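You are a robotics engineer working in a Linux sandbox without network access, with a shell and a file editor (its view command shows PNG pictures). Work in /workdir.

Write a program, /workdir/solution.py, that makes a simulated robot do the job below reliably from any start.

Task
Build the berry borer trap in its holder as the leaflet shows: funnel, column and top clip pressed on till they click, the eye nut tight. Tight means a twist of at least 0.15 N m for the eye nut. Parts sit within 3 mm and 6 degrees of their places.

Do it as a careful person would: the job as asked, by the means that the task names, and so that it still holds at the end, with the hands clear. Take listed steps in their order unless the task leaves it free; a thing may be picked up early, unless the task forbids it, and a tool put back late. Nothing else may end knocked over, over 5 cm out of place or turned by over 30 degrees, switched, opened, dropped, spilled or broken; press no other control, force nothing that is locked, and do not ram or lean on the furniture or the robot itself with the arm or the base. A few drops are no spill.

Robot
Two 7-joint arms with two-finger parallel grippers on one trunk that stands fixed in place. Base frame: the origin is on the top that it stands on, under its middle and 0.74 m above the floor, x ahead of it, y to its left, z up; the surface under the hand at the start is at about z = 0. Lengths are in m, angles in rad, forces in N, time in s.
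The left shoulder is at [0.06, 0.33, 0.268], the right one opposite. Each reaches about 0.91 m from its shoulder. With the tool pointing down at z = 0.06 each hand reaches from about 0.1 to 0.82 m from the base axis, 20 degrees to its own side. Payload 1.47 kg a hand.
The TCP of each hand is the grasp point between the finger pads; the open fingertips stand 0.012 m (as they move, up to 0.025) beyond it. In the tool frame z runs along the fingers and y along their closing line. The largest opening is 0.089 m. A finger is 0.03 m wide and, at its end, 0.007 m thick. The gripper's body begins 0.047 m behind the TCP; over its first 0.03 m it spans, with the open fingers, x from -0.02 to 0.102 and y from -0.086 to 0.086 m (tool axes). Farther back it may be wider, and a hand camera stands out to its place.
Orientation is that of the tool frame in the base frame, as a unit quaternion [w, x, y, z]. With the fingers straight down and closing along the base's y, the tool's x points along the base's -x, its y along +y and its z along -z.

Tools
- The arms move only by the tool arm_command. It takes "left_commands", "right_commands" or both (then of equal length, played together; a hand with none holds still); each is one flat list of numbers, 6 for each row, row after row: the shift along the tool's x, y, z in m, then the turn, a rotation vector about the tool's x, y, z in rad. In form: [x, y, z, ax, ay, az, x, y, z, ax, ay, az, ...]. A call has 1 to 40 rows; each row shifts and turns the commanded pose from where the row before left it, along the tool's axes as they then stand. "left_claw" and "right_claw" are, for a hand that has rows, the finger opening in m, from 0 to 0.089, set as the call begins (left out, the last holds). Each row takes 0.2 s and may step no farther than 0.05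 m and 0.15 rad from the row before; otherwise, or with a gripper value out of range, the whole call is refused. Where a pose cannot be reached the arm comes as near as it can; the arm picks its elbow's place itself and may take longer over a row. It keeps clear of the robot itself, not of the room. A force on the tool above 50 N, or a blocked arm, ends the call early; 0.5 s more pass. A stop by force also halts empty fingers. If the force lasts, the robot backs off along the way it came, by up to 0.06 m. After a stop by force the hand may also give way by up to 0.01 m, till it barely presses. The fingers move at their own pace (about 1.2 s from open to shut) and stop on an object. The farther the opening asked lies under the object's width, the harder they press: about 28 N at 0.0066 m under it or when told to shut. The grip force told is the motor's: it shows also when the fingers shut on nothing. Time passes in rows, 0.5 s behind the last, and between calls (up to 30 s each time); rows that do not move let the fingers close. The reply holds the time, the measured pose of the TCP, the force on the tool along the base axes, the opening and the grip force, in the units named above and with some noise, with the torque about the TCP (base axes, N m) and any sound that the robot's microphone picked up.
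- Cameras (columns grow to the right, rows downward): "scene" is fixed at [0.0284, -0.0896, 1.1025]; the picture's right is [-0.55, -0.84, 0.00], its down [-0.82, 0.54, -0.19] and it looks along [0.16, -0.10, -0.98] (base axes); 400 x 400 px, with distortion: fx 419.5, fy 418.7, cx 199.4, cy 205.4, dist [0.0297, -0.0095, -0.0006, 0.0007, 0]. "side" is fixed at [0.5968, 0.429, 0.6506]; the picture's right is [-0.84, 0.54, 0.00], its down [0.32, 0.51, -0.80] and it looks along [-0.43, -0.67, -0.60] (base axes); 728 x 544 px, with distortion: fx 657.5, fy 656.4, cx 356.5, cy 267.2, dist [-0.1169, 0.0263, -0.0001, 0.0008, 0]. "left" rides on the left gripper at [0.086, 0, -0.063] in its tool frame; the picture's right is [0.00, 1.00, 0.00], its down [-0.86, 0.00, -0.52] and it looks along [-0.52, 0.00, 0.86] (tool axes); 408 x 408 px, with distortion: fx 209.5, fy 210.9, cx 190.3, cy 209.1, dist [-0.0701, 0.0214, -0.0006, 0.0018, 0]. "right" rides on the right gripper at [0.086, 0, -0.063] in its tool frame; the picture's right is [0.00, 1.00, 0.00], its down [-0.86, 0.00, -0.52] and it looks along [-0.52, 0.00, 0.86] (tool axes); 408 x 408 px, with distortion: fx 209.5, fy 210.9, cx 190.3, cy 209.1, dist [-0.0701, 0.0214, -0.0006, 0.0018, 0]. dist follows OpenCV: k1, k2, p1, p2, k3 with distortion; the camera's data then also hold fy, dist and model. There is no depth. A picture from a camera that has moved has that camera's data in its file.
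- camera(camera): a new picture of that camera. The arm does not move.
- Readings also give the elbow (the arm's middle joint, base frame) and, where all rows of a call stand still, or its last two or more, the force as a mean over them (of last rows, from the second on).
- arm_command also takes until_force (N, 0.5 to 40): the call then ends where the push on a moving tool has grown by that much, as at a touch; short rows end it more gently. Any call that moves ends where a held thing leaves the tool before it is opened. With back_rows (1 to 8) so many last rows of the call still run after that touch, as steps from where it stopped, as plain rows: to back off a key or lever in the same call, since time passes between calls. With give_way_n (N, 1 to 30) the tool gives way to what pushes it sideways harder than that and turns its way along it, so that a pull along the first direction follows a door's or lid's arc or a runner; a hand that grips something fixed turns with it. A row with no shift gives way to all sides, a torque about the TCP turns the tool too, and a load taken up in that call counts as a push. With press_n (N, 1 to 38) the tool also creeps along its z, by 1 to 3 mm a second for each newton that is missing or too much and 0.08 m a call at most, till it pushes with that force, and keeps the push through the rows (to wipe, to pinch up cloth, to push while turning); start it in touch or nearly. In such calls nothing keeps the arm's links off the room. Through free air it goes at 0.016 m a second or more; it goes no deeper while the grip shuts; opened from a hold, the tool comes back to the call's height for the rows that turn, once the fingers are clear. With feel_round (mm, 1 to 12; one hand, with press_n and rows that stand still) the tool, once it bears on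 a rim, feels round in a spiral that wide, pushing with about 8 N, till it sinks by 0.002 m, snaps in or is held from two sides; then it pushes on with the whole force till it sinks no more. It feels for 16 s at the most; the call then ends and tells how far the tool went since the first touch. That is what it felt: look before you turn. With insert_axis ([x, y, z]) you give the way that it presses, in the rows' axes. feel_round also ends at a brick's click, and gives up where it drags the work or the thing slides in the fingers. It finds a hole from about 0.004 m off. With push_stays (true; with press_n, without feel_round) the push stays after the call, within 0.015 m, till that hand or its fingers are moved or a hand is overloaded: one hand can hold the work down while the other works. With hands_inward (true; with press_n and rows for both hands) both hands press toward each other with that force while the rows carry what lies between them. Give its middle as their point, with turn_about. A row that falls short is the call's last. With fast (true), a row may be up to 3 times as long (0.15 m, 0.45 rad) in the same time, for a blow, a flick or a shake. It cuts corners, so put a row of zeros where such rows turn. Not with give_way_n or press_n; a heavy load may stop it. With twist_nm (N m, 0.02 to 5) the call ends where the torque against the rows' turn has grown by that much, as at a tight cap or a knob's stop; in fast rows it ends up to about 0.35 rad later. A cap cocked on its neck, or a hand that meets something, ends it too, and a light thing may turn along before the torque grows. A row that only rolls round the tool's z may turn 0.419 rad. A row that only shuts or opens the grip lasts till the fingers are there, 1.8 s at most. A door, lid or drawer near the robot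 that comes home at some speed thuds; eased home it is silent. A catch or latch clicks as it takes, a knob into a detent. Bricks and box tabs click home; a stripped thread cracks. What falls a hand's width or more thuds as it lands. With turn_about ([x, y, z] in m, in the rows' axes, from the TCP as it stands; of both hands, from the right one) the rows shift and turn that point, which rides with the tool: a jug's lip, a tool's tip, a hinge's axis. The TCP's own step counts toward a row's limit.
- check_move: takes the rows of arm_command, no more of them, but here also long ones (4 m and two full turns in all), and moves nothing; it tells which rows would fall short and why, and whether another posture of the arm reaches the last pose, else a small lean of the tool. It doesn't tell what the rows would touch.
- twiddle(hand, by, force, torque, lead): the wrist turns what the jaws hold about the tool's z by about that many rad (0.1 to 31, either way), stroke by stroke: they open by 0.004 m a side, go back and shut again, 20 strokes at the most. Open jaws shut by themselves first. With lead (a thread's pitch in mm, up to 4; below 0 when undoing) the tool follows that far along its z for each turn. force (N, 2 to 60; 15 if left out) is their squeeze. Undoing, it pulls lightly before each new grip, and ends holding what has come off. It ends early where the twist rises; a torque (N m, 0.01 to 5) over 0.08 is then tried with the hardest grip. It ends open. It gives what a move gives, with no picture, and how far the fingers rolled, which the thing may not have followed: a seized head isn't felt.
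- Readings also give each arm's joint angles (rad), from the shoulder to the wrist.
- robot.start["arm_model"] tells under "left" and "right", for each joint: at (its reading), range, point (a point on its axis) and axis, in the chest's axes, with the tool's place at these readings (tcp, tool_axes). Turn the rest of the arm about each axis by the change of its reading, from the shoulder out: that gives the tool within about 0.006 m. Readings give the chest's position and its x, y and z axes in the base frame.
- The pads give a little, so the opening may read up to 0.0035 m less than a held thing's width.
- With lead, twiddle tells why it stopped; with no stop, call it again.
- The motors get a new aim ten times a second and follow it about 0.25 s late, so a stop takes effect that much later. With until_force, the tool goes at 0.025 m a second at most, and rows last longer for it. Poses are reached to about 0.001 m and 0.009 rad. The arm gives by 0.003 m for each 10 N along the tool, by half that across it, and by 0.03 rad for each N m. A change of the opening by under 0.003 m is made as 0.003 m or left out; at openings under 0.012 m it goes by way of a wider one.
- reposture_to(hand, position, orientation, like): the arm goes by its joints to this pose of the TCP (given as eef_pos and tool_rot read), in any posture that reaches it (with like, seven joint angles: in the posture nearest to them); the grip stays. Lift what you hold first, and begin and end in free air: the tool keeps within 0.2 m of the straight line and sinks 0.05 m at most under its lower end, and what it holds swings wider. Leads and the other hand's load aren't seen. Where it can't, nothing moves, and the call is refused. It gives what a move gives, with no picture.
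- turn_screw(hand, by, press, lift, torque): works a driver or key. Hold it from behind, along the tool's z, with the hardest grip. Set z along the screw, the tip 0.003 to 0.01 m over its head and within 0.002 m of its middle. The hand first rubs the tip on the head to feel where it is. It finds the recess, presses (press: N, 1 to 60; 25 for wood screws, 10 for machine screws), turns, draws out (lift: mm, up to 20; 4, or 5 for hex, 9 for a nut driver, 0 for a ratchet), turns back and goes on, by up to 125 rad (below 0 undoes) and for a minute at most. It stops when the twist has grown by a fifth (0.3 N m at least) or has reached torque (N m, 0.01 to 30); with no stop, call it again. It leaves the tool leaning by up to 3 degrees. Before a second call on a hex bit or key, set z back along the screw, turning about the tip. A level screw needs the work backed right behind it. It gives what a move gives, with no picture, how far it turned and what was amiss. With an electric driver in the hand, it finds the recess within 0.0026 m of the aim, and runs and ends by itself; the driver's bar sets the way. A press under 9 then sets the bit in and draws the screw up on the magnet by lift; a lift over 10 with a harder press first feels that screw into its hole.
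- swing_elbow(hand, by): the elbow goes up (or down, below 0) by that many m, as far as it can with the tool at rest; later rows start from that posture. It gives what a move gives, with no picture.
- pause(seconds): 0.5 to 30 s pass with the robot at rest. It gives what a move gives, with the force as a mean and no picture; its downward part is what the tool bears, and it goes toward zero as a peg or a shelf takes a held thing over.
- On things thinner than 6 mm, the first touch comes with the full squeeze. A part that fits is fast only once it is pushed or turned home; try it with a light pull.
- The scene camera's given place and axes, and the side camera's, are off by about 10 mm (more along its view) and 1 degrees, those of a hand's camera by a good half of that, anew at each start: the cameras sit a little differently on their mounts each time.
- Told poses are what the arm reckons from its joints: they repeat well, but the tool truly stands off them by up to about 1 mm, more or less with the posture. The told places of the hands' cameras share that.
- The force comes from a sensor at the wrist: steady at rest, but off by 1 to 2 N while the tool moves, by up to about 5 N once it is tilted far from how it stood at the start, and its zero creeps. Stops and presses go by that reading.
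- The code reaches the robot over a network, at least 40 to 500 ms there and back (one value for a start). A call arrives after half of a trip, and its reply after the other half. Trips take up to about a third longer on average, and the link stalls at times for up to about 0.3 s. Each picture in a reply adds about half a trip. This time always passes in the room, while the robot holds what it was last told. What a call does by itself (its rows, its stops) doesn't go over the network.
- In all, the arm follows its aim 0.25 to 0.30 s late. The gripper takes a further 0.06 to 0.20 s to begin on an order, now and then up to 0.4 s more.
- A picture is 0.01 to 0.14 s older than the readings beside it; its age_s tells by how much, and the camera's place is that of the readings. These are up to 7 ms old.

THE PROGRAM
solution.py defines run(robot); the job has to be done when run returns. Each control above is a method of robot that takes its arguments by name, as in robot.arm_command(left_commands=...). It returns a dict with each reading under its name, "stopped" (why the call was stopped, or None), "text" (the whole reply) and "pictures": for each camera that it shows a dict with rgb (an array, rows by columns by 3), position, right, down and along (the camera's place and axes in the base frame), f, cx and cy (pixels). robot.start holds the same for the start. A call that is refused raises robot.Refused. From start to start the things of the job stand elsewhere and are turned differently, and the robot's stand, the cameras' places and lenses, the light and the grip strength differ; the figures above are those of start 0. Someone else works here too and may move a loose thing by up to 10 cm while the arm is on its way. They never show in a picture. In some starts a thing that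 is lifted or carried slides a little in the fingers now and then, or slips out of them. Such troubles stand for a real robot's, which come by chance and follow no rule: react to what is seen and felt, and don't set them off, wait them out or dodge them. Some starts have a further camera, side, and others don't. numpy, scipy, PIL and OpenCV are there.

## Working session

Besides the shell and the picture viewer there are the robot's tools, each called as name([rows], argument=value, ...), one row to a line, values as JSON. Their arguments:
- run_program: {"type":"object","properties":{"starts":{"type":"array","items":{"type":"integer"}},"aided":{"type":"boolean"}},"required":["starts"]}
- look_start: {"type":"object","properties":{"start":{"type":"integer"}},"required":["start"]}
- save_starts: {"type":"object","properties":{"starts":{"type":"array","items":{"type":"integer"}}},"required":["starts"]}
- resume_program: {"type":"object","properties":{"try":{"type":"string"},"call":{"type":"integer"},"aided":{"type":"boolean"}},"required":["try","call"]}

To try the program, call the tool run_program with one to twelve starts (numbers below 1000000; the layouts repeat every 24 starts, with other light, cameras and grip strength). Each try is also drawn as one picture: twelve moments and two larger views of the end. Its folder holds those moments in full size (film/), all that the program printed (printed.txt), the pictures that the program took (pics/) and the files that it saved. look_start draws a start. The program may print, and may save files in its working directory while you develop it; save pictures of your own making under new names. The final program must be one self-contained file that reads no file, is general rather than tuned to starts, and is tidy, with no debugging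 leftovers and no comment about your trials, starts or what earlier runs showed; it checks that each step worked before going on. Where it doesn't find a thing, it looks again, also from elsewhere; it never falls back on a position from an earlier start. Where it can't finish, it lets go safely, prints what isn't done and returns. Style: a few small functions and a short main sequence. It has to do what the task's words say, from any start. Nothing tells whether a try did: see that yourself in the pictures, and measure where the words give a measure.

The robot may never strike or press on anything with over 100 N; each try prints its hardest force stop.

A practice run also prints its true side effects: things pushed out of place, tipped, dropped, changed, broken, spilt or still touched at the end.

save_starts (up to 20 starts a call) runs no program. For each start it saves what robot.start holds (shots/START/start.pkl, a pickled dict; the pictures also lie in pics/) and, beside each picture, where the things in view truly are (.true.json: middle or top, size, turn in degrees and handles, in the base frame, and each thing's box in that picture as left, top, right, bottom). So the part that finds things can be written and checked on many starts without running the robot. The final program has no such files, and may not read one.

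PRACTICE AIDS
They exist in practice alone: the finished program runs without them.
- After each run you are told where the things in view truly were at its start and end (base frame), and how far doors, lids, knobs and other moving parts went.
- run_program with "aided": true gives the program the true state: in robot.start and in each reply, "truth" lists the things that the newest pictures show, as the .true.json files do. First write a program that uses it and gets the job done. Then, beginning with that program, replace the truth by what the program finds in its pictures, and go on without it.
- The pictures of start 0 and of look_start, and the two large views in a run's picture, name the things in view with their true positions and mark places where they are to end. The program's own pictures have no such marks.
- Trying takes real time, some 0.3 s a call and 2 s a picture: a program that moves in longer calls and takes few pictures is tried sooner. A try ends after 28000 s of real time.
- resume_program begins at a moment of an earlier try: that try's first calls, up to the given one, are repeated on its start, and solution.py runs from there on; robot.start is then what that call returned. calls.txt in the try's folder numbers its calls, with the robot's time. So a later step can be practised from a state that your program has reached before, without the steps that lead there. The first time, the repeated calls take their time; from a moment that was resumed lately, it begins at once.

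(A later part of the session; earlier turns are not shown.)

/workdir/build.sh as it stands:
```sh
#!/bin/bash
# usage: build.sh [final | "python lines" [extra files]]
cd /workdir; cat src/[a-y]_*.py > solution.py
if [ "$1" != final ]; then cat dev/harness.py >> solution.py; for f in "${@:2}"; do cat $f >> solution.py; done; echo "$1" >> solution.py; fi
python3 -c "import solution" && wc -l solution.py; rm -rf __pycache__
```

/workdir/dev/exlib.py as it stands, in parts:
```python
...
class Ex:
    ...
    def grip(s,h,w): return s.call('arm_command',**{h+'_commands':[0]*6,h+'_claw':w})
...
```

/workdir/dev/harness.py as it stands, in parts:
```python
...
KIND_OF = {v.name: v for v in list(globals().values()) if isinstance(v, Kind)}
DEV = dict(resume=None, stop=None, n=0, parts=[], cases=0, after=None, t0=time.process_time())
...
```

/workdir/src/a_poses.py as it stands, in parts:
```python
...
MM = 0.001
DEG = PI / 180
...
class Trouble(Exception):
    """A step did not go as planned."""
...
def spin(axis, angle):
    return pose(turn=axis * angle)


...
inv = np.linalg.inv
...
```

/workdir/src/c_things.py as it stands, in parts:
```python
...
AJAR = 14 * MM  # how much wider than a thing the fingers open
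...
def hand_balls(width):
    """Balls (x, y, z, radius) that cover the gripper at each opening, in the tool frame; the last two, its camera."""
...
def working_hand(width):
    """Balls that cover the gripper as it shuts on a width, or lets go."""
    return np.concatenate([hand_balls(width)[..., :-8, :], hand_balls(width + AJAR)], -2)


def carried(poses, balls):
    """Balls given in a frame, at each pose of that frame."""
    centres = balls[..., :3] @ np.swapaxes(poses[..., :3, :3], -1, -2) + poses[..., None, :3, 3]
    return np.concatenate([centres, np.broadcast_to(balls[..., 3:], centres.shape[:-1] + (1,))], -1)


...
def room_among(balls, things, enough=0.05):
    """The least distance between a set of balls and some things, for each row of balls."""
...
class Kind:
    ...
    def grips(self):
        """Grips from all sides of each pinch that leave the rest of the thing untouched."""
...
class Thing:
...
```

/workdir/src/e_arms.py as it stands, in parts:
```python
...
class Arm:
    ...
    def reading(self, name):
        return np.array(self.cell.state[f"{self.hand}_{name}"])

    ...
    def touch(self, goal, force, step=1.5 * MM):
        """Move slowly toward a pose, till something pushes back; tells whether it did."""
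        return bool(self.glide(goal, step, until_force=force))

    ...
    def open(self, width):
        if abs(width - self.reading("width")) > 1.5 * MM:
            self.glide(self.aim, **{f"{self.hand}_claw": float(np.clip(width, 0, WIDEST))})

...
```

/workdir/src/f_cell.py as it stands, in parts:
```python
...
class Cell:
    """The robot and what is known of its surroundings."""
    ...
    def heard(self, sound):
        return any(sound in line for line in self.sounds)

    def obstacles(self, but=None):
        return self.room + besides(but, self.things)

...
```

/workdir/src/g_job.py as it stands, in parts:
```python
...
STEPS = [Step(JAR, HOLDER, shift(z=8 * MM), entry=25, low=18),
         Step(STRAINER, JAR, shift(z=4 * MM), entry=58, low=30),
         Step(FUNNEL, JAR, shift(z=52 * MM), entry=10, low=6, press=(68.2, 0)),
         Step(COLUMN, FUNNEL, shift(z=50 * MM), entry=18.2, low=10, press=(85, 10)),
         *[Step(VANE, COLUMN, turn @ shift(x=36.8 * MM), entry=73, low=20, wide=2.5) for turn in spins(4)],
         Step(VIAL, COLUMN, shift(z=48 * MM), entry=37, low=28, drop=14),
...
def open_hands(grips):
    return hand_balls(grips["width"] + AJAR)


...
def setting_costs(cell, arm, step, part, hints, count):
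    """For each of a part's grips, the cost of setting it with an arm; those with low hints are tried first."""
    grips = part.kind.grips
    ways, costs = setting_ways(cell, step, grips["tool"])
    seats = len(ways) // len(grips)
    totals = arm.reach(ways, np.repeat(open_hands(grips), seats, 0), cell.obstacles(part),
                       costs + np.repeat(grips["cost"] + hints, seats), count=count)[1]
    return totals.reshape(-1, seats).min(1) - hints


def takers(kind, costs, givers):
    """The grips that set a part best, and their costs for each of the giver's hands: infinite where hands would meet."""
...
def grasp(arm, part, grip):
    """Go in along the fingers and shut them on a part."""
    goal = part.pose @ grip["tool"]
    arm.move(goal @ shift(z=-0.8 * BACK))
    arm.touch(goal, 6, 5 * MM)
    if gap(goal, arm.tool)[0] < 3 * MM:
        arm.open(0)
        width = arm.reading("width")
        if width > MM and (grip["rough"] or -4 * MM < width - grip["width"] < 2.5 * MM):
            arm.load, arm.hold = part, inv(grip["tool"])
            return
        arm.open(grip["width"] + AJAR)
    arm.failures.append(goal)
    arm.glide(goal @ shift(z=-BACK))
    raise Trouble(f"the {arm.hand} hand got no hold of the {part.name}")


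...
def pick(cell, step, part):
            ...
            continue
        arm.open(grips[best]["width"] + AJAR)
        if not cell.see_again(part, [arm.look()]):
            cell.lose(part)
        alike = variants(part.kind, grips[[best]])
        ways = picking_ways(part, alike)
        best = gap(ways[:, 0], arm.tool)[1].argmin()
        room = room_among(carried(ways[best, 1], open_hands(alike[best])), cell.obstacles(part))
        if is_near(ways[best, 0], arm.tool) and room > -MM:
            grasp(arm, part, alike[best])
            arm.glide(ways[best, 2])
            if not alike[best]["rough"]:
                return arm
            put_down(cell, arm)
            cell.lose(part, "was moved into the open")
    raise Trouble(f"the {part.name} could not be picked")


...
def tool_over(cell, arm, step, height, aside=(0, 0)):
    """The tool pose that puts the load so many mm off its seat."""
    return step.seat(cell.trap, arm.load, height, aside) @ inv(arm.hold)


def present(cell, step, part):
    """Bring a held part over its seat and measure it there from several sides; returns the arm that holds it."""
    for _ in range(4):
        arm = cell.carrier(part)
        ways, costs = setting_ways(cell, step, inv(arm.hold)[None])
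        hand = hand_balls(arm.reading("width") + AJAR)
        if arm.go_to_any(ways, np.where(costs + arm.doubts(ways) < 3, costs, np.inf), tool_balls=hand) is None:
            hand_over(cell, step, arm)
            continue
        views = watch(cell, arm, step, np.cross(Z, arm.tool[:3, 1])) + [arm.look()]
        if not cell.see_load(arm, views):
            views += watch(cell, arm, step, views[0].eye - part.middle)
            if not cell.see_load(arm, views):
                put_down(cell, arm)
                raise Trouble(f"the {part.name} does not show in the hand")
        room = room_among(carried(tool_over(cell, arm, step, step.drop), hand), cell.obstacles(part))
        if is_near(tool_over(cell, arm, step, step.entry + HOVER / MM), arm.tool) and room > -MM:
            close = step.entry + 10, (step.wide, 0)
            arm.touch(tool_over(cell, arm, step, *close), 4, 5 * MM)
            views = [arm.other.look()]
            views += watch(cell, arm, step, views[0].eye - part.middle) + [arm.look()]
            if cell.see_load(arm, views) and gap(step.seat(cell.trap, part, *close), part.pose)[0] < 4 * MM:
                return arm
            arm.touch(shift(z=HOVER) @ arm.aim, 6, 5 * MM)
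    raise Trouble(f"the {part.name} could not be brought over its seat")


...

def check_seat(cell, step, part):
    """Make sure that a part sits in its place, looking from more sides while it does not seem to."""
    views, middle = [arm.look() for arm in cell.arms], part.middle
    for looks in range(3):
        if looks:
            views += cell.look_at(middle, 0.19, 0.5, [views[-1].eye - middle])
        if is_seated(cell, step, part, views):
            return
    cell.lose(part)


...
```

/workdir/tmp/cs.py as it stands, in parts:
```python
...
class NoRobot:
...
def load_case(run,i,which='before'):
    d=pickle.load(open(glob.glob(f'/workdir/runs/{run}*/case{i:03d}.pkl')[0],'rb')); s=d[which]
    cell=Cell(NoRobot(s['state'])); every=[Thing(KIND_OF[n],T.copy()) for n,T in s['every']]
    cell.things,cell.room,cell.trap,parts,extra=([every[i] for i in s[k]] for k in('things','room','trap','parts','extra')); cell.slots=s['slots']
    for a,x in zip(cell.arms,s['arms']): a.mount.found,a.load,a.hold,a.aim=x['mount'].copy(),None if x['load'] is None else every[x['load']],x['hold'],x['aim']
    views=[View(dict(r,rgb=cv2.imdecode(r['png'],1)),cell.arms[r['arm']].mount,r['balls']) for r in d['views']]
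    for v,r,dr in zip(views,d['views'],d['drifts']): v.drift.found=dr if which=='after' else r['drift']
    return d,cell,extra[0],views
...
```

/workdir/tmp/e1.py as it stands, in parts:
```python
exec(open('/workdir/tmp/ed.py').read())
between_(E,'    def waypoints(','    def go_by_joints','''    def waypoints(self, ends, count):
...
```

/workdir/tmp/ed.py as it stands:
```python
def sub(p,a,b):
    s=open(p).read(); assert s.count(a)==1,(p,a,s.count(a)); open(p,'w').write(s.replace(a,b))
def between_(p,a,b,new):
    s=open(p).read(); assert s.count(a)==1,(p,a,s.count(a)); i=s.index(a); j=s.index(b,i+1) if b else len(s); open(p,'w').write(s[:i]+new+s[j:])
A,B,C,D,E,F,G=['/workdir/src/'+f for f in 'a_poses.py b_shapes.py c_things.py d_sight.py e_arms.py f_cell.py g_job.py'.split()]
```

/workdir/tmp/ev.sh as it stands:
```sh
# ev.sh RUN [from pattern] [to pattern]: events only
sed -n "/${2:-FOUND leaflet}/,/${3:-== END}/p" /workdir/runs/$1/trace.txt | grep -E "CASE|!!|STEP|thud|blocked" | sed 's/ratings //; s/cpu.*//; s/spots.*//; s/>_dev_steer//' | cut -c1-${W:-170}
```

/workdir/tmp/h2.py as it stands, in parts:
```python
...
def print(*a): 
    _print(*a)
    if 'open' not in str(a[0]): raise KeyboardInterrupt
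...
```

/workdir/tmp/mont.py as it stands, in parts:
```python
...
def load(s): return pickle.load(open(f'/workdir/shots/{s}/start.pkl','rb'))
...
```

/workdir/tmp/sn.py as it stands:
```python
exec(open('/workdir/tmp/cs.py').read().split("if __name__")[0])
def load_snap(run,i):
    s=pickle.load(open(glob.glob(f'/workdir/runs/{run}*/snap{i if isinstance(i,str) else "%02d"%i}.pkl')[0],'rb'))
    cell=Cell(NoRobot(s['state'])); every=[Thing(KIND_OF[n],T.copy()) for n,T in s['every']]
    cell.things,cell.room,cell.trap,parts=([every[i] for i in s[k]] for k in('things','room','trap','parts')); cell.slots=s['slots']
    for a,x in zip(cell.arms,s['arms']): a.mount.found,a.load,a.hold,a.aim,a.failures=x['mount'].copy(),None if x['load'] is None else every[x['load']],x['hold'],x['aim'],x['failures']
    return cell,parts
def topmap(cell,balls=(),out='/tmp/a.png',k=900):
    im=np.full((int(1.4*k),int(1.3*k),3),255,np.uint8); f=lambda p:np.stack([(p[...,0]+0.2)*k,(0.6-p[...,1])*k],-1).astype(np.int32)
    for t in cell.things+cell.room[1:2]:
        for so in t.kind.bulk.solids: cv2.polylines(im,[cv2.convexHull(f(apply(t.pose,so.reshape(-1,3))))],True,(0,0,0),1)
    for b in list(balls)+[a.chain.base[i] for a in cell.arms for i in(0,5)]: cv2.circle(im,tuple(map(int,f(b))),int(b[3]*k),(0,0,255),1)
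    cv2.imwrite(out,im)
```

```bash
cd /workdir && export OMP_NUM_THREADS=1 OPENBLAS_NUM_THREADS=1; python3 - <<'E'
exec(open('/workdir/tmp/ed.py').read())
sub(G,"np.repeat(open_hands(grips), seats, 0)",'np.repeat(working_hand(grips["width"]), seats, 0)')
sub(G,'''        hand = hand_balls(arm.reading("width") + AJAR)''','''        hand = working_hand(arm.reading("width"))''')
E
cat > tmp/r120b.py <<'E'
exec(open('/workdir/tmp/sn.py').read())
d,cell,part,views=load_case('031_start120',34,'after')
step=STEPS[7]; R=cell.arms[1]; L=cell.arms[0]
T=tool_over(cell,R,step,0)
print('room open',room_among(carried(T,hand_balls(R.reading('width')+AJAR)),cell.obstacles(part)),'working',room_among(carried(T,working_hand(R.reading('width'))),cell.obstacles(part)))
print('trap',cell.trap[0].middle, 'hold',inv(R.hold))
s=setting_costs(cell,L,step,part,0,400); print('left can set',np.isfinite(s).sum(),np.sort(s)[:10])
g=carried(inv(R.hold), hand_balls(R.reading("width") + AJAR))
grips,(c,)=takers(part.kind,s,[g]); print(np.sort(c)[:10])
s=setting_costs(cell,R,step,part,0,400); print('right can set',np.isfinite(s).sum(),np.sort(s)[:10])
# rooms of all vane settings in 031
for f in sorted(glob.glob('/workdir/runs/031_*/trace.txt')):
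    run=f.split('/')[-2]; out=[]; st=None; last=None
    for l in open(f):
        w=l.split()
        if w[:2]==['==','STEP']: st=int(w[2])
        if w[:1]==['CASE'] and w[2]=='load': last=int(w[1])
        if 'lower>' in l and last:
            dd=pickle.load(open(f'/workdir/runs/{run}/case{last:03d}.pkl','rb')); s=dd['after']; last=None
            cell=Cell(NoRobot(s['state'])); every=[Thing(KIND_OF[n],T.copy()) for n,T in s['every']]
            cell.things,cell.room,cell.trap=([every[i] for i in s[k]] for k in('things','room','trap'))
            for a,x in zip(cell.arms,s['arms']):
                if x['load'] is not None: a.load,a.hold=every[x['load']],x['hold']; arm=a
            T=tool_over(cell,arm,STEPS[st],STEPS[st].drop)
            out.append(f"{st}:{1000*room_among(carried(T,working_hand(arm.reading('width'))),cell.obstacles(arm.load)):.1f}")
    print(run,' '.join(out))
E
python3 tmp/r120b.py
```

```text
room open 0.0034914706415574153 working -0.0008267860830023341
trap [ 0.2801 -0.2157  0.0168] hold [[ 0.8652 -0.0106  0.5012 -0.0044]
 [-0.0047 -0.9999 -0.0131  0.0005]
 [ 0.5013  0.0089 -0.8652  0.0665]
 [ 0.      0.      0.      1.    ]]
left can set 36 [0.6981 0.6981 0.7223 0.7223 0.7537 0.7537 0.8722 0.8722 0.9761 0.9761]
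[inf inf inf inf inf inf inf inf inf inf]
right can set 52 [0.9244 0.9244 0.9979 0.9979 1.0377 1.0377 1.0985 1.0985 1.1276 1.1276]
031_start117 0:17.5 1:4.5 2:22.3
031_start118 0:8.8 1:3.1 2:21.5 3:19.8 4:3.7 5:2.9 6:0.8 7:2.8 8:0.9 9:3.1 10:6.2 11:7.5
031_start119 0:8.4 1:1.7 2:22.0 3:16.7 4:1.9 5:2.3 6:2.7 7:4.4 8:1.3 9:2.9 10:5.9 11:8.3
031_start120 0:6.5 1:4.1 2:22.0 3:24.5 4:3.4 5:3.9 6:1.5 7:-0.5 7:-0.8 7:-3.5 8:3.2 9:3.4 10:6.4 11:8.9
031_start121 0:8.0 1:1.9 2:21.7 3:25.5 4:3.1 5:3.9 6:3.8 7:3.4 8:6.2 9:3.2 10:5.7 11:8.5
031_start122 0:7.8 1:2.9 2:21.0 3:19.3 4:4.6 5:3.1 6:12.9 7:1.0 8:6.0 9:3.1 10:6.7 11:7.8
031_start123 0:11.2 1:3.2 2:21.2 3:-5.5 4:5.2 5:3.3 6:1.9 7:14.1 8:5.6 9:3.0 10:6.0 11:7.8
031_start124 0:11.0 1:3.4 2:22.1 3:13.8 4:1.2 5:6.2 6:5.9 7:0.7 8:6.3 9:3.0 10:6.7 11:8.3
031_start125 0:8.6 1:1.7 2:21.7 3:19.8 4:0.8 5:5.4 6:5.9 7:-0.7 7:0.7 8:4.0 9:3.3 10:6.6 11:8.6
031_start126 0:7.8 1:2.4 2:21.2 3:25.4 4:2.1 5:3.3 6:3.3 7:2.9 8:1.6 9:3.3 10:6.1 11:9.8
031_start127 0:11.0 1:2.7 2:20.6 3:20.0 4:2.2 5:4.3 6:4.3 7:3.6 8:6.0 9:3.3 10:5.8 11:7.8
031_start128 0:11.1 1:1.8 2:21.6 3:19.7 4:5.3 5:2.9 6:1.8 7:4.4 8:6.9 9:3.3 10:6.7 11:9.7
```

```bash
cd /workdir && python3 - <<'E'
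exec(open('/workdir/tmp/ed.py').read())
sub(G,'''tool_over(cell, arm, step, step.drop), hand), cell.obstacles(part))''','''tool_over(cell, arm, step, step.low - 3), hand), cell.obstacles(part))''')
sub(G,'''arm.tool) and room > -MM:
            close''','''arm.tool) and room > 0:
            close''')
E
W=150 bash tmp/ev.sh 031_start123 "STEP 3" "STEP 4"; grep -B5 "no hold" runs/031_start123/trace.txt | sed 's/>_dev_steer//; s/until_force/uf/' | cut -c1-170; W=150 bash tmp/ev.sh 031_start126 "STEP 4" "STEP 8" | grep -A14 -B3 "not where"; grep -B4 "no hold" runs/031_start126/trace.txt | sed 's/>_dev_steer//; s/until_force/uf/' | cut -c1-170
```

```text
== STEP 3 column after call 109 clock 240 
   CASE 13 again column: True [0.48] moved [0.1, 0.1, -0.0] turned [-0.0, 0.0, -0.0] 
!! the left hand got no hold of the column
   CASE 14 again column: True [0.42] moved [-0.3, -0.3, -0.0] turned [0.0, 0.1, 0.0] 
   CASE 15 load column: True [0.41] moved [0.0, 0.6, -0.3] turned [-0.0, -0.1, -0.2] 
   CASE 16 load column: True [0.43] moved [0.1, 0.5, -0.0] turned [0.4, 0.3, -0.9] 
   CASE 17 seated column: True [0.35] moved [-0.7, 0.2, -1.6] turned [0.2, 0.0, 0.4] 
== STEP 4 vane after call 150 clock 328 
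116 arm_co L pick>grasp>grasp>move {'rows': '1:[1.3, -0.0, 15.7][0.1, 0.1, 0.1]'} t257 p[291.8, -333.2, 110.1] w23.2 F[-0.4, 0.1, -0.3] 
117 arm_co L pick>grasp>grasp>touch {'uf': 6, 'rows': '11:[-0.6, -0.3, 54.9][-0.1, 0.1, -0.3]'} t261 p[291.3, -333.8, 54.4] w23.2 F[-0.1, 0.0, 0.0] 
118 arm_co L pick>grasp>grasp>open {'left_claw': 0.0} t263 p[292.0, -334.2, 55.6] w17.2 F[0.2, -0.6, 2.9] 
119 arm_co L pick>grasp>grasp>open {'left_claw': 0.0237} t264 p[291.6, -333.9, 54.2] w24.0 F[-0.2, -0.2, 0.1] 
120 arm_co L pick>grasp>grasp {'rows': '3:[-0.6, 0.1, -71.0][-0.0, -0.4, 0.1]'} t266 p[292.0, -333.8, 125.8] w24.0 F[-0.4, 0.0, 0.2] 
!! the left hand got no hold of the column
   CASE 31 seated vane: True [0.51] moved [0.0, 0.5, -0.3] turned [-0.2, -0.1, -0.3] 
== STEP 7 vane after call 244 clock 520 
   CASE 32 again vane: True [0.46] moved [-0.3, 0.0, 0.0] turned [-0.0, -0.0, -0.3] 
!! the vane is not where it was
   CASE 33 SIGHT vane 0.48 at [318.0, -380.0, 22.0] lean 91 
   CASE 34 SIGHT vane 0.50 at [317.0, -380.0, 21.0] lean 90 
   CASE 35 again vane: True [0.46] moved [0.2, 0.2, 0.0] turned [-0.0, 0.2, 0.0] 
!! the right hand got no hold of the vane
   CASE 36 again vane: True [0.47] moved [1.7, 2.0, -0.0] turned [-0.1, 2.5, -0.0] 
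!! the right hand got no hold of the vane
   CASE 37 again vane: True [0.51] moved [3.1, -0.0, 0.0] turned [8.2, -178.8, 0.9] 
   CASE 38 again vane: True [0.52] moved [-0.0, -0.0, 0.0] turned [-0.0, 0.0, 0.0] 
!! the vane is not where it was
   CASE 39 SIGHT vane 0.03 at [301.0, -169.0, 146.0] lean 0 
   CASE 40 SIGHT vane 0.04 at [473.0, -195.0, 243.0] lean 40 
   CASE 41 SIGHT vane 0.22 at [284.0, -203.0, 99.0] lean 60 
   CASE 42 SIGHT vane 0.23 at [292.0, -204.0, 104.0] lean 81 
   CASE 43 SIGHT vane 0.05 at [301.0, -169.0, 146.0] lean 0 
   CASE 44 SIGHT vane 0.28 at [323.0, -399.0, 20.0] lean 91 
   CASE 45 SIGHT vane 0.50 at [324.0, -398.0, 21.0] lean 90 
   CASE 46 again vane: True [0.45] moved [0.1, 0.1, -0.0] turned [-0.0, -0.0, -0.0] 
   CASE 47 load vane: True [0.55] moved [-0.1, 0.2, -0.1] turned [-0.5, -0.7, 0.8] 
   CASE 48 load vane: True [0.47] moved [0.4, 0.3, -0.8] turned [-0.0, 0.3, -0.3] 
   CASE 49 load vane: True [0.51] moved [0.2, 0.2, 0.4] turned [-0.1, -0.3, 0.3] 
   CASE 50 seated vane: True [0.45] moved [-0.3, -0.2, -0.8] turned [-0.1, 0.3, -0.0] 
== STEP 8 lure vial after call 353 clock 770 
273 arm_co R pick>grasp>grasp>touch {'uf': 6, 'rows': '12:[-0.0, -0.0, 55.9][-0.0, 0.0, -0.1]'} t583 p[335.1, -381.6, 42.2] w63.2 F[-0.2, 0.0, 0.1] 
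274 arm_co R pick>grasp>grasp>open {'right_claw': 0.0} t585 p[338.1, -383.2, 48.1] w0.0 F[0.0, 0.0, 0.7] stopped in row 1 (right hand): the held thing left the tool; the 
275 arm_co R pick>grasp>grasp>open {'right_claw': 0.063} t587 p[338.3, -382.9, 48.1] w62.3 F[0.1, 0.2, 0.7] 
276 arm_co R pick>grasp>grasp {'rows': '3:[-2.8, -0.8, -64.5][0.2, -0.3, 0.1]'} t588 p[334.1, -385.0, 113.1] w62.3 F[0.2, 0.1, 0.4] 
!! the right hand got no hold of the vane
--
280 arm_co R pick>grasp>grasp>touch {'uf': 6, 'rows': '12:[0.1, 0.1, 56.0][0.0, 0.1, 0.0]'} t597 p[301.2, -378.4, 42.2] w62.3 F[0.2, 0.3, 0.9] 
281 arm_co R pick>grasp>grasp>open {'right_claw': 0.0} t599 p[303.6, -379.0, 47.0] w0.0 F[-0.1, -0.8, 11.4] 
282 arm_co R pick>grasp>grasp>open {'right_claw': 0.063} t601 p[303.4, -378.6, 46.5] w62.9 F[-0.1, 0.0, 0.7] 
283 arm_co R pick>grasp>grasp {'rows': '3:[-2.3, -0.3, -65.6][-0.0, -0.3, -0.1]'} t603 p[297.8, -381.2, 108.0] w62.9 F[-0.1, 0.0, 0.4] 
!! the right hand got no hold of the vane
```

```bash
cd /workdir && python3 - <<'E'
exec(open('/workdir/tmp/ed.py').read())
sub(G,'''        arm.open(grip["width"] + AJAR)
    arm.failures''','''        arm.open(max(width, grip["width"]) + AJAR)
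    arm.failures''')
sub(G,'''    check_seat(cell, step, part)
    if step.press and not cell.heard("snap"):
        raise Trouble(f"the {part.name} did not click")
''','''    if not (step.press and cell.heard("snap")):
        check_seat(cell, step, part)
        if step.press:
            raise Trouble(f"the {part.name} did not click")
''')
E
cat > tmp/x_cock.py <<'E'
_lower0 = lower
def lower(cell, arm, step):
    if not DEV.get('cocked'):
        DEV['cocked'] = True
        arm.hold = arm.hold @ spin(Y, DEV['tilt'] * DEG)
        arm.load.pose = arm.tool @ arm.hold
    return _lower0(cell, arm, step)
E
grep "STEP 11" runs/031_start127/trace.txt; ./build.sh "DEV['resume']=('031_start127',11); DEV['tilt']=12" tmp/x_cock.py; sed -n '/STEP 11/,$p' runs/031_start127/trace.txt | grep -E "lower|screw" | sed 's/>_dev_steer//; s/until_force/uf/' | cut -c1-200
```

```text
== STEP 11 eye nut after call 319 clock 610 cpu 60
1872 solution.py
352 arm_co L lower>touch {'uf': 5, 'rows': '5:[-0.1, -0.3, 7.4][0.0, 0.1, -0.1]'} t674 p[303.0, -9.7, 285.6] w6.0 F[0.1, -0.2, -0.8] 
353 arm_co L lower>touch {'uf': 3, 'rows': '10:[-0.3, -0.0, 14.0][0.0, -0.0, -0.1]'} t676 p[303.2, -9.4, 278.7] w6.0 F[0.2, -0.2, -0.3] stopped in row 7 (left hand): FORCE
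356 repost R screw>bring_a_hand>go_to_any>make_room>retire>go  t681 p[272.2, -542.6, 350.1] w88.5 F[0.1, -0.3, 0.2] 
357 repost L screw>bring_a_hand>go  t685 p[302.7, -10.0, 319.4] w20.0 F[0.2, -0.6, -0.3] 
358 arm_co L screw>bring_a_hand>open {'left_claw': 0.04} t687 p[302.5, -10.2, 319.2] w40.0 F[0.2, -0.5, -0.4] 
359 arm_co L screw>touch {'uf': 4, 'rows': '8:[0.1, 0.3, 39.9][-0.1, 0.0, -0.1]'} t689 p[302.4, -10.7, 279.7] w40.0 F[0.1, -0.4, -0.2] 
360 arm_co L screw>roll {'rows': '1:[0.2, 0.0, 0.1][0.0, 0.0, -0.1]'} t690 p[303.0, -9.7, 279.5] w40.0 F[0.1, -0.5, -0.1] 
361 arm_co L screw>open {'left_claw': 0.0} t692 p[302.9, -9.7, 279.3] w6.0 F[-0.2, -0.3, -0.1] 
362 arm_co L screw>roll {'twist_nm': 0.22, 'rows': '32:[0.0, 0.1, 0.5][0.0, 0.0, 180.2]'} t699 p[301.9, -9.7, 278.9] w6.0 F[0.1, -0.3, -0.4] T[0.04, -0.01, 0.0] 
363 arm_co L screw>open {'left_claw': 0.04} t700 p[302.2, -10.2, 279.1] w40.0 F[0.1, -0.2, -0.4] 
364 arm_co L screw>roll {'rows': '8:[0.2, -0.1, 0.0][0.0, 0.0, -180.0]'} t703 p[302.6, -10.2, 279.1] w40.0 F[0.0, -0.5, -0.3] 
365 arm_co L screw>open {'left_claw': 0.0} t705 p[302.5, -10.1, 279.1] w6.0 F[-0.2, -0.1, -0.4] 
366 arm_co L screw>roll {'twist_nm': 0.22, 'rows': '32:[0.1, -0.0, 0.6][0.0, 0.0, 180.0]'} t712 p[302.5, -10.1, 279.2] w6.0 F[0.2, -0.3, -0.3] T[0.06, 0.03, -0.01] 
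367 arm_co L screw>open {'left_claw': 0.04} t714 p[302.5, -10.1, 279.6] w40.0 F[0.3, -0.4, -0.5] 
368 arm_co L screw>roll {'rows': '8:[0.1, -0.0, 0.5][0.0, 0.0, -180.0]'} t716 p[302.8, -10.0, 279.0] w40.0 F[0.1, -0.3, -0.4] 
369 arm_co L screw>open {'left_claw': 0.0} t718 p[302.8, -10.0, 279.0] w6.0 F[-0.2, -0.1, -0.5] 
370 arm_co L screw>roll {'twist_nm': 0.22, 'rows': '32:[0.0, 0.0, 0.8][0.0, 0.0, 180.0]'} t725 p[302.1, -9.7, 278.5] w6.0 F[-0.1, -0.2, -0.4] T[0.04, 0.01, -0.01] 
371 arm_co L screw>open {'left_claw': 0.04} t726 p[302.1, -9.7, 278.4] w40.0 F[0.0, -0.3, -0.3] 
372 arm_co L screw>roll {'rows': '8:[0.3, -0.0, 0.3][0.0, 0.0, -180.1]'} t729 p[303.2, -9.5, 278.5] w40.0 F[0.0, -0.4, -0.4] 
373 arm_co L screw>open {'left_claw': 0.0} t730 p[303.1, -9.6, 278.4] w6.0 F[-0.1, -0.1, -0.5] 
374 arm_co L screw>roll {'twist_nm': 0.22, 'rows': '32:[-0.0, 0.2, 0.8][0.0, 0.0, 180.0]'} t738 p[302.7, -9.9, 278.3] w6.0 F[0.0, -0.5, -0.5] T[0.08, 0.01, -0.01] 
375 arm_co L screw>open {'left_claw': 0.04} t739 p[303.1, -10.2, 278.8] w40.0 F[0.2, -0.3, -0.4] 
376 arm_co L screw>roll {'rows': '8:[-0.0, 0.0, 0.6][0.0, 0.0, -180.0]'} t742 p[302.5, -10.1, 278.2] w40.0 F[0.0, -0.3, -0.6] 
377 arm_co L screw>open {'left_claw': 0.0} t743 p[302.7, -10.0, 277.9] w6.0 F[-0.2, -0.3, -0.5] 
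378 arm_co L screw>roll {'twist_nm': 0.22, 'rows': '32:[0.1, 0.0, 0.8][0.0, 0.0, 179.9]'} t750 p[302.2, -9.9, 277.7] w6.0 F[0.0, -0.2, -0.4] T[0.02, -0.01, -0.01] 
379 arm_co L screw>open {'left_claw': 0.04} t752 p[302.3, -10.1, 278.3] w40.0 F[0.0, -0.3, -0.5] 
380 arm_co L screw>roll {'rows': '8:[0.2, -0.1, 0.6][0.0, 0.0, -179.9]'} t754 p[303.0, -10.1, 277.2] w40.0 F[-0.1, -0.5, -0.4] 
381 arm_co L screw>open {'left_claw': 0.0} t756 p[302.8, -9.8, 276.8] w6.0 F[-0.2, -0.3, -0.5] 
382 arm_co L screw>roll {'twist_nm': 0.22, 'rows': '32:[-0.0, 0.1, 0.5][0.0, 0.0, 180.0]'} t763 p[302.6, -9.9, 276.8] w6.0 F[0.0, -0.5, -0.2] T[0.06, -0.01, -0.01] 
383 arm_co L screw>open {'left_claw': 0.04} t765 p[302.8, -10.3, 277.1] w40.0 F[0.1, -0.4, -0.2] 
384 arm_co L screw>roll {'rows': '8:[0.0, -0.0, 0.3][0.0, 0.0, -180.0]'} t767 p[302.3, -10.5, 276.6] w40.0 F[0.1, -0.1, -0.4] 
385 arm_co L screw>open {'left_claw': 0.0} t769 p[302.8, -10.1, 277.1] w6.0 F[-0.1, 0.0, -0.3] 
386 arm_co L screw>roll {'twist_nm': 0.22, 'rows': '32:[0.0, -0.1, 0.7][0.0, 0.0, 179.9]'} t776 p[302.9, -9.9, 276.6] w6.0 F[-0.1, -0.3, -0.5] T[0.08, 0.03, -0.02] 
387 arm_co L screw>open {'left_claw': 0.04} t778 p[302.8, -9.9, 276.6] w40.0 F[0.0, -0.2, -0.5] 
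388 arm_co L screw>roll {'rows': '8:[0.0, 0.1, 0.3][0.0, 0.0, -179.9]'} t780 p[302.9, -9.9, 277.0] w40.0 F[0.0, -0.2, -0.6] 
389 arm_co L screw>open {'left_claw': 0.0} t782 p[303.0, -10.1, 276.7] w6.0 F[0.0, -0.3, -0.3] 
390 arm_co L screw>roll {'twist_nm': 0.22, 'rows': '32:[-0.0, 0.1, 1.0][0.0, 0.0, 179.9]'} t789 p[302.7, -10.0, 276.2] w6.0 F[0.1, -0.3, -0.6] T[0.04, 0.02, -0.02] stopped in row 31 (left hand): the t
391 arm_co L screw>roll {'twist_nm': 0.22, 'rows': '16:[0.0, 0.0, 0.0][0.0, 0.0, 17.2]'} t790 p[302.6, -9.8, 276.2] w6.0 F[-0.3, -0.3, -0.4] T[0.06, -0.02, 0.01] stopped in row 4 (left hand): the torq
392 arm_co L screw>open {'left_claw': 0.04} t792 p[302.5, -9.8, 276.2] w40.0 F[-0.1, -0.3, -0.3] 
393 arm_co L screw>move {'rows': '2:[-0.1, 0.2, -50.0][0.0, 0.0, 0.0]'} t793 p[302.3, -9.0, 326.4] w40.0 F[0.0, -0.3, -0.7] 
```

resume_program(try="031_start127", call=319)

```text
start 127: the program ran to its end; ended at 865 s after 124 calls; force stops 1, the hardest at 50 N; side effects: none; picture: runs/033_start127/film.png
truly, at the start (base frame, m): catch jar middle [0.124, -0.118, 0.031], turned 156.0 degrees; lift strainer middle [0.397, -0.086, 0.039], turned 30.0 degrees; trap vane middle [0.309, -0.225, 0.04], turned -85.0 degrees; trap vane middle [0.345, -0.222, 0.04], turned -85.0 degrees; trap vane middle [0.381, -0.219, 0.04], turned -85.0 degrees; trap vane middle [0.417, -0.216, 0.04], turned -85.0 degrees; lure vial middle [0.169, -0.053, 0.026], turned 99.0 degrees; rain roof middle [0.3, -0.366, 0.016], turned 55.0 degrees; trap funnel middle [0.269, 0.106, 0.038], turned 118.0 degrees; slotted column middle [0.404, 0.191, 0.018], turned 68.0 degrees; top clip middle [0.158, -0.223, 0.029], turned 47.0 degrees; eye nut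 middle [0.086, 0.067, 0.008], turned -86.0 degrees; leaflet middle [0.616, -0.065, 0.133], turned -79.0 degrees
truly, at the end (base frame, m): catch jar middle [0.302, -0.01, 0.039], turned -177.0 degrees; lift strainer middle [0.302, -0.009, 0.051], turned 2.0 degrees; trap vane middle [0.093, -0.13, 0.002], turned 142.0 degrees; trap vane middle [0.264, -0.008, 0.146], turned -7.0 degrees; trap vane middle [0.303, 0.028, 0.146], turned -97.0 degrees; trap vane middle [0.339, -0.007, 0.146], turned 3.0 degrees; lure vial middle [0.302, -0.01, 0.184], turned 128.0 degrees; rain roof middle [0.302, -0.009, 0.219], turned 82.0 degrees; trap funnel middle [0.302, -0.01, 0.098], turned 93.0 degrees; slotted column middle [0.302, -0.01, 0.153], turned 93.0 degrees; top clip middle [0.302, -0.01, 0.214], turned -177.0 degrees; eye nut middle [0.302, -0.01, 0.253], turned -8.0 degrees
the eye nut catches 6 mm above its seat
```

```bash
cd /workdir && grep -E "lower|!!|CASE|thud|50 N" runs/033_start127/trace.txt | sed 's/>_dev_steer//; s/until_force/uf/' | cut -c1-180 | head -50; grep -c "twist_nm" runs/033_start127/trace.txt; grep -n -i "force\b.*50\|left the tool\|thud" runs/033_start127/calls.txt | head; head -5 runs/033_start127/calls.txt | cut -c1-200; grep -A3 "STEP [4567]" runs/031_start127/trace.txt | grep STEP
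```

```text
   CASE 1 again eye nut: True ratings [0.48] moved [-0.1, 0.2, -0.0] turned [-0.0, -0.0, 0.0] cpu 0.2
   CASE 2 load eye nut: True ratings [0.41, 0.41] moved [-0.7, -0.3, -0.0] turned [0.5, -0.1, 0.1] cpu 0.8
   CASE 3 load eye nut: True ratings [0.3, 0.32] moved [0.3, 0.3, 0.1] turned [0.3, 0.2, -5.2] cpu 0.9
   CASE 4 load eye nut: True ratings [0.38, 0.39] moved [-0.1, -0.0, 0.3] turned [-0.4, 0.5, 0.0] cpu 1.3
352 arm_co L lower>lower>touch {'uf': 5, 'rows': '9:[9.6, 0.8, 7.1][0.8, -12.5, -0.2]'} t675 p[294.6, -14.8, 284.8] w6.0 F[0.0, -0.7, -1.1] 
353 arm_co L lower>lower>touch {'uf': 3, 'rows': '10:[2.9, 0.2, 13.5][-0.0, -0.0, 0.0]'} t677 p[295.1, -15.0, 280.0] w6.0 F[0.1, -1.0, -0.2] stopped in row 5 (left hand): FORCE
354 arm_co L lower>lower>touch {'uf': 8, 'rows': '3:[-0.8, -0.1, -2.9][-0.1, -0.0, 0.0]'} t678 p[295.2, -14.7, 282.9] w6.0 F[0.0, -0.9, -0.9] 
355 arm_co L lower>lower>touch {'uf': 5, 'rows': '1:[0.7, 0.5, -0.2][-0.0, -0.0, 0.0]'} t679 p[295.2, -14.7, 282.7] w6.0 F[0.0, -0.9, -1.1] 
356 arm_co L lower>lower>touch {'uf': 3, 'rows': '8:[2.8, 0.4, 11.2][-0.0, -0.0, 0.0]'} t681 p[294.5, -15.5, 279.8] w6.0 F[0.3, -0.6, -0.2] stopped in row 5 (left hand): FORCE
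357 arm_co L lower>lower>touch {'uf': 8, 'rows': '3:[-0.9, 0.4, -2.9][-0.1, -0.0, 0.0]'} t682 p[294.2, -14.5, 283.0] w6.0 F[-0.2, -0.9, -0.9] 
358 arm_co L lower>lower>touch {'uf': 5, 'rows': '2:[-1.4, -1.2, 0.4][-0.0, -0.0, 0.0]'} t684 p[296.8, -15.0, 283.0] w6.0 F[0.2, -0.9, -0.9] 
359 arm_co L lower>lower>touch {'uf': 3, 'rows': '8:[2.6, 0.4, 11.2][0.1, 0.0, -0.0]'} t685 p[296.5, -15.1, 279.9] w6.0 F[0.1, -0.6, -0.1] stopped in row 4 (left hand): FORCE
360 arm_co L lower>lower>touch {'uf': 8, 'rows': '3:[-0.6, 0.4, -3.0][0.5, 0.1, -0.0]'} t686 p[296.3, -14.2, 283.0] w6.0 F[0.2, -0.8, -1.1] 
361 arm_co L lower>lower>touch {'uf': 5, 'rows': '2:[1.4, -0.4, -0.3][-0.0, -0.0, 0.0]'} t688 p[295.6, -15.6, 282.6] w6.0 F[0.1, -0.9, -1.0] 
362 arm_co L lower>lower>touch {'uf': 3, 'rows': '8:[2.6, 0.2, 11.2][-0.0, -0.0, 0.0]'} t689 p[295.6, -15.7, 279.9] w6.0 F[0.0, -0.8, -0.1] stopped in row 4 (left hand): FORCE
363 arm_co L lower>lower>touch {'uf': 8, 'rows': '3:[-0.3, -0.0, -3.0][-0.1, -0.0, 0.0]'} t691 p[295.5, -15.4, 283.0] w6.0 F[0.2, -0.9, -0.8] 
364 arm_co L lower>lower>touch {'uf': 5, 'rows': '2:[-1.0, 1.6, 0.2][-0.0, -0.0, 0.0]'} t692 p[294.6, -13.9, 282.6] w6.0 F[0.0, -0.8, -0.9] 
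365 arm_co L lower>lower>touch {'uf': 3, 'rows': '8:[2.4, 0.1, 11.2][-0.0, -0.0, 0.0]'} t694 p[294.8, -14.1, 279.9] w6.0 F[0.1, -1.0, -0.2] stopped in row 5 (left hand): FORCE
366 arm_co L lower>lower>touch {'uf': 8, 'rows': '3:[-1.0, -0.1, -2.8][-0.1, -0.0, 0.0]'} t695 p[294.8, -13.9, 283.1] w6.0 F[0.3, -0.9, -1.0] 
367 arm_co L lower>lower>touch {'uf': 5, 'rows': '2:[2.2, -0.8, -0.4][-0.0, -0.0, 0.0]'} t696 p[293.8, -15.6, 282.3] w6.0 F[0.0, -0.8, -0.9] 
368 arm_co L lower>lower>touch {'uf': 3, 'rows': '8:[2.6, 0.2, 11.1][-0.0, -0.0, 0.0]'} t698 p[293.9, -16.2, 280.9] w6.0 F[-0.1, -0.4, 0.1] stopped in row 4 (left hand): FORCE
369 arm_co L lower>lower>touch {'uf': 8, 'rows': '3:[-0.8, 0.2, -2.9][-0.1, -0.0, 0.0]'} t699 p[294.1, -15.9, 283.8] w6.0 F[0.1, -0.8, -0.9] 
370 arm_co L lower>lower>touch {'uf': 5, 'rows': '2:[-2.3, -1.7, 0.5][-0.0, -0.0, 0.0]'} t700 p[296.8, -15.3, 283.4] w6.0 F[-0.1, -0.7, -1.0] 
371 arm_co L lower>lower>touch {'uf': 3, 'rows': '9:[2.8, 0.2, 12.1][-0.0, -0.0, 0.0]'} t702 p[296.9, -15.3, 279.9] w6.0 F[-0.3, -0.8, -0.2] stopped in row 5 (left hand): FORCE
372 arm_co L lower>lower>touch {'uf': 8, 'rows': '3:[-0.4, -0.3, -3.0][-0.1, -0.0, 0.0]'} t703 p[296.9, -15.1, 283.1] w6.0 F[0.0, -0.9, -1.1] 
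373 arm_co L lower>lower>touch {'uf': 8, 'rows': '5:[-4.5, 1.0, -24.0][-0.0, -0.0, 0.0]'} t705 p[295.0, -15.2, 307.7] w6.0 F[0.0, -0.6, -1.2] 
!! the eye nut catches 6 mm above its seat
   CASE 5 load eye nut: True ratings [0.3, 0.3] moved [-4.9, -0.9, 0.1] turned [1.3, -14.6, 0.5] cpu 0.8
   CASE 6 load eye nut: True ratings [0.35, 0.36] moved [-0.3, 0.2, -0.8] turned [-0.2, 0.8, -0.1] cpu 0.8
   CASE 7 load eye nut: True ratings [0.36, 0.37] moved [0.4, 0.4, -0.2] turned [-0.4, 0.3, 0.3] cpu 1.3
390 arm_co L lower>lower>touch {'uf': 5, 'rows': '5:[0.1, -0.1, 6.7][-0.4, -0.2, 0.3]'} t731 p[303.5, -9.8, 285.6] w6.0 F[0.2, -0.2, -0.7] 
391 arm_co L lower>lower>touch {'uf': 3, 'rows': '10:[-0.2, 0.2, 13.9][0.0, -0.0, 0.1]'} t734 p[303.6, -9.6, 278.5] w6.0 F[-0.1, -0.3, 0.1] stopped in row 8 (left hand): FORCE
428 arm_co L screw>roll {'twist_nm': 0.22, 'rows': '32:[0.1, 0.1, 0.8][0.0, 0.0, 180.0]'} t848 p[302.4, -10.0, 276.1] w6.0 F[-0.2, -0.1, -0.3] T[0.03, -0.03, -0.04] stops so far: 1
429 arm_co L screw>open {'left_claw': 0.04} t850 p[302.4, -10.1, 276.1] w40.0 F[-0.1, -0.4, -0.4] stops so far: 1, the hardest at 50 N
430 arm_co L screw>roll {'rows': '8:[0.0, -0.3, 1.0][0.0, 0.0, -173.4]'} t852 p[303.3, -10.5, 275.6] w40.0 F[0.1, -0.5, -0.2] stops so far: 1, the hardest at 50 N
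431 arm_co L screw>open {'left_claw': 0.0} t854 p[303.5, -10.0, 275.3] w6.0 F[-0.1, -0.2, -0.3] stops so far: 1, the hardest at 50 N
432 arm_co L screw>roll {'twist_nm': 0.22, 'rows': '32:[-0.1, 0.2, 0.7][0.0, 0.0, 180.2]'} t856 p[303.3, -10.2, 275.3] w6.0 F[-0.2, -0.2, -0.3] T[0.04, -0.01, 0.0] stops so far: 1,
433 arm_co L screw>roll {'twist_nm': 0.22, 'rows': '15:[-0.0, -0.0, 0.0][0.0, 0.0, 17.2]'} t857 p[303.3, -10.1, 275.3] w6.0 F[-0.3, -0.1, -0.3] T[0.05, -0.03, 0.02] stops so far: 1
434 arm_co L screw>open {'left_claw': 0.04} t858 p[303.3, -10.1, 275.3] w40.0 F[-0.1, -0.3, -0.4] stops so far: 1, the hardest at 50 N
435 arm_co L screw>move {'rows': '2:[-0.1, -0.2, -50.0][0.0, 0.0, 0.0]'} t860 p[303.3, -9.7, 325.1] w40.0 F[0.1, -0.1, -0.6] stops so far: 1, the hardest at 50 N
   CASE 8 seated eye nut: True ratings [0.3] moved [-0.3, 0.1, -3.6] turned [-0.2, 0.2, -0.0] cpu 0.3
438 repost L run>run>retire>go>run_joints  t864 p[271.6, 542.0, 350.7] w40.0 F[0.1, -0.6, -0.6] stops so far: 1, the hardest at 50 N
439 repost R run>run>retire>go>run_joints  t865 p[272.4, -542.4, 349.4] w88.7 F[-0.1, 0.1, 0.3] stops so far: 1, the hardest at 50 N
10
1 1.7 s arm_command
2 3.2 s arm_command
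3 8.0 s reposture_to
4 8.3 s camera
5 12.2 s reposture_to
== STEP 4 vane after call 140 clock 270 cpu 35
== STEP 5 vane after call 166 clock 320 cpu 38
== STEP 6 vane after call 190 clock 367 cpu 41
== STEP 7 vane after call 215 clock 418 cpu 44
```

View /workdir/runs/033_start127/film.png

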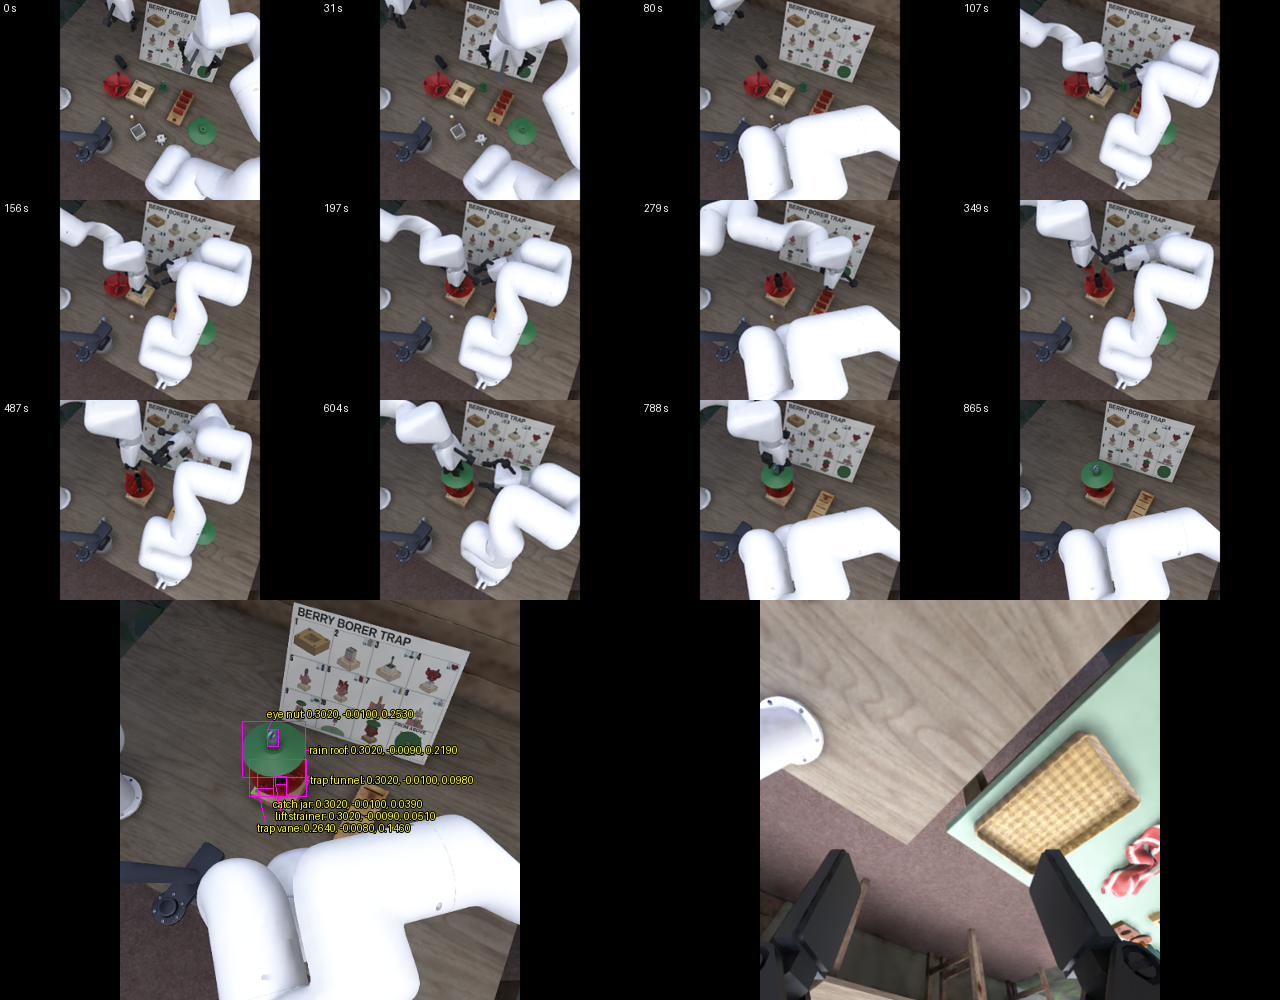

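```bash
cd /workdir && grep -E "^42[4-9] |^43[0-3] " runs/033_start127/trace.txt | cut -c1-420; grep -c "stops so far" runs/0[23]*/trace.txt | grep -v ":0"; for f in $(grep -l "stops so far" runs/0[23]*/trace.txt); do grep -m1 "stops so far" $f | cut -c1-330; done
```

```text
424 arm_co L screw>roll>_dev_steer {'twist_nm': 0.22, 'rows': '32:[0.0, 0.0, 0.8][0.0, 0.0, 180.0]'} t835 p[302.6, -10.2, 276.3] w6.0 F[-0.4, -0.1, -0.5] T[0.05, -0.05, -0.01] 
425 arm_co L screw>open>_dev_steer {'left_claw': 0.04} t837 p[302.8, -10.1, 276.1] w40.0 F[-0.3, -0.4, -0.4] 
426 arm_co L screw>roll>_dev_steer {'rows': '8:[-0.0, -0.1, 0.3][0.0, 0.0, -180.0]'} t839 p[303.1, -9.7, 276.3] w40.0 F[-0.1, -0.3, -0.2] 
427 arm_co L screw>open>_dev_steer {'left_claw': 0.0} t841 p[303.0, -9.6, 276.2] w6.0 F[-0.1, -0.2, -0.2] 
428 arm_co L screw>roll>_dev_steer {'twist_nm': 0.22, 'rows': '32:[0.1, 0.1, 0.8][0.0, 0.0, 180.0]'} t848 p[302.4, -10.0, 276.1] w6.0 F[-0.2, -0.1, -0.3] T[0.03, -0.03, -0.04] stops so far: 1, the hardest at 50 N | stopped in row 32 (left hand): the force on the tool passed its limit at 50 N (the readings are from after the stop); the commanded pose is now the measured one
429 arm_co L screw>open>_dev_steer {'left_claw': 0.04} t850 p[302.4, -10.1, 276.1] w40.0 F[-0.1, -0.4, -0.4] stops so far: 1, the hardest at 50 N
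430 arm_co L screw>roll>_dev_steer {'rows': '8:[0.0, -0.3, 1.0][0.0, 0.0, -173.4]'} t852 p[303.3, -10.5, 275.6] w40.0 F[0.1, -0.5, -0.2] stops so far: 1, the hardest at 50 N
431 arm_co L screw>open>_dev_steer {'left_claw': 0.0} t854 p[303.5, -10.0, 275.3] w6.0 F[-0.1, -0.2, -0.3] stops so far: 1, the hardest at 50 N
432 arm_co L screw>roll>_dev_steer {'twist_nm': 0.22, 'rows': '32:[-0.1, 0.2, 0.7][0.0, 0.0, 180.2]'} t856 p[303.3, -10.2, 275.3] w6.0 F[-0.2, -0.2, -0.3] T[0.04, -0.01, 0.0] stops so far: 1, the hardest at 50 N | stopped in row 3 (left hand): the torque grew by the amount asked; the commanded pose is now the measured one
433 arm_co L screw>roll>_dev_steer {'twist_nm': 0.22, 'rows': '15:[-0.0, -0.0, 0.0][0.0, 0.0, 17.2]'} t857 p[303.3, -10.1, 275.3] w6.0 F[-0.3, -0.1, -0.3] T[0.05, -0.03, 0.02] stops so far: 1, the hardest at 50 N | stopped in row 3 (left hand): the torque grew by the amount asked; the commanded pose is now the measured one
runs/026_start5/trace.txt:289
runs/026_start6/trace.txt:143
runs/030_start116/trace.txt:418
runs/031_start117/trace.txt:132
runs/033_start127/trace.txt:10
232 arm_co R lower {'rows': '12:[49.8, -0.5, 26.1][-0.6, -42.9, -1.2]'} t453 p[302.0, -240.7, 198.5] w2.7 F[-1.0, 3.5, 2.9] stops so far: 1, the hardest at 60 N | stopped in row 11 (right hand): the force on the tool passed its limit at 60 N (the readings are from after the stop); the commanded pose is now the measured one
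231 arm_co R lower>touch {'until_force': 4, 'rows': '40:[53.3, 3.4, 26.2][-0.8, -0.5, -0.2]'} t349 p[265.2, -182.0, 210.0] w2.9 F[0.6, -0.2, 4.4] stops so far: 1, the hardest at 54 N | stopped in row 2 (right hand): the force on the tool passed its limit at 54 N (the readings are from after the stop); the commanded pose is now t
168 arm_co L press_home {'press_n': 38, 'rows': '12:[0.0, 0.0, 0.0][0.0, 0.0, 0.0]'} t374 p[291.8, -255.9, 152.1] w0.0 F[0.4, -0.1, 0.5] heard: snap | stops so far: 1, the hardest at 50 N | stopped in row 5 (left hand): the force on the tool passed its limit at 50 N (the readings are from after the stop); the commanded pose is n
385 repost L seek>look_round>look_at>go>_dev_steer  t1232 p[369.0, 240.6, 258.8] w88.9 F[0.6, -0.2, 0.5] the left forearm leant on something, up to 50 N | hardest press of base, trunk or arm so far: 45 N | stops so far: 1 | stopped (left hand): the arm was blocked; the commanded pose is now the measured one
428 arm_co L screw>roll>_dev_steer {'twist_nm': 0.22, 'rows': '32:[0.1, 0.1, 0.8][0.0, 0.0, 180.0]'} t848 p[302.4, -10.0, 276.1] w6.0 F[-0.2, -0.1, -0.3] T[0.03, -0.03, -0.04] stops so far: 1, the hardest at 50 N | stopped in row 32 (left hand): the force on the tool passed its limit at 50 N (the readings are from after the stop
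```

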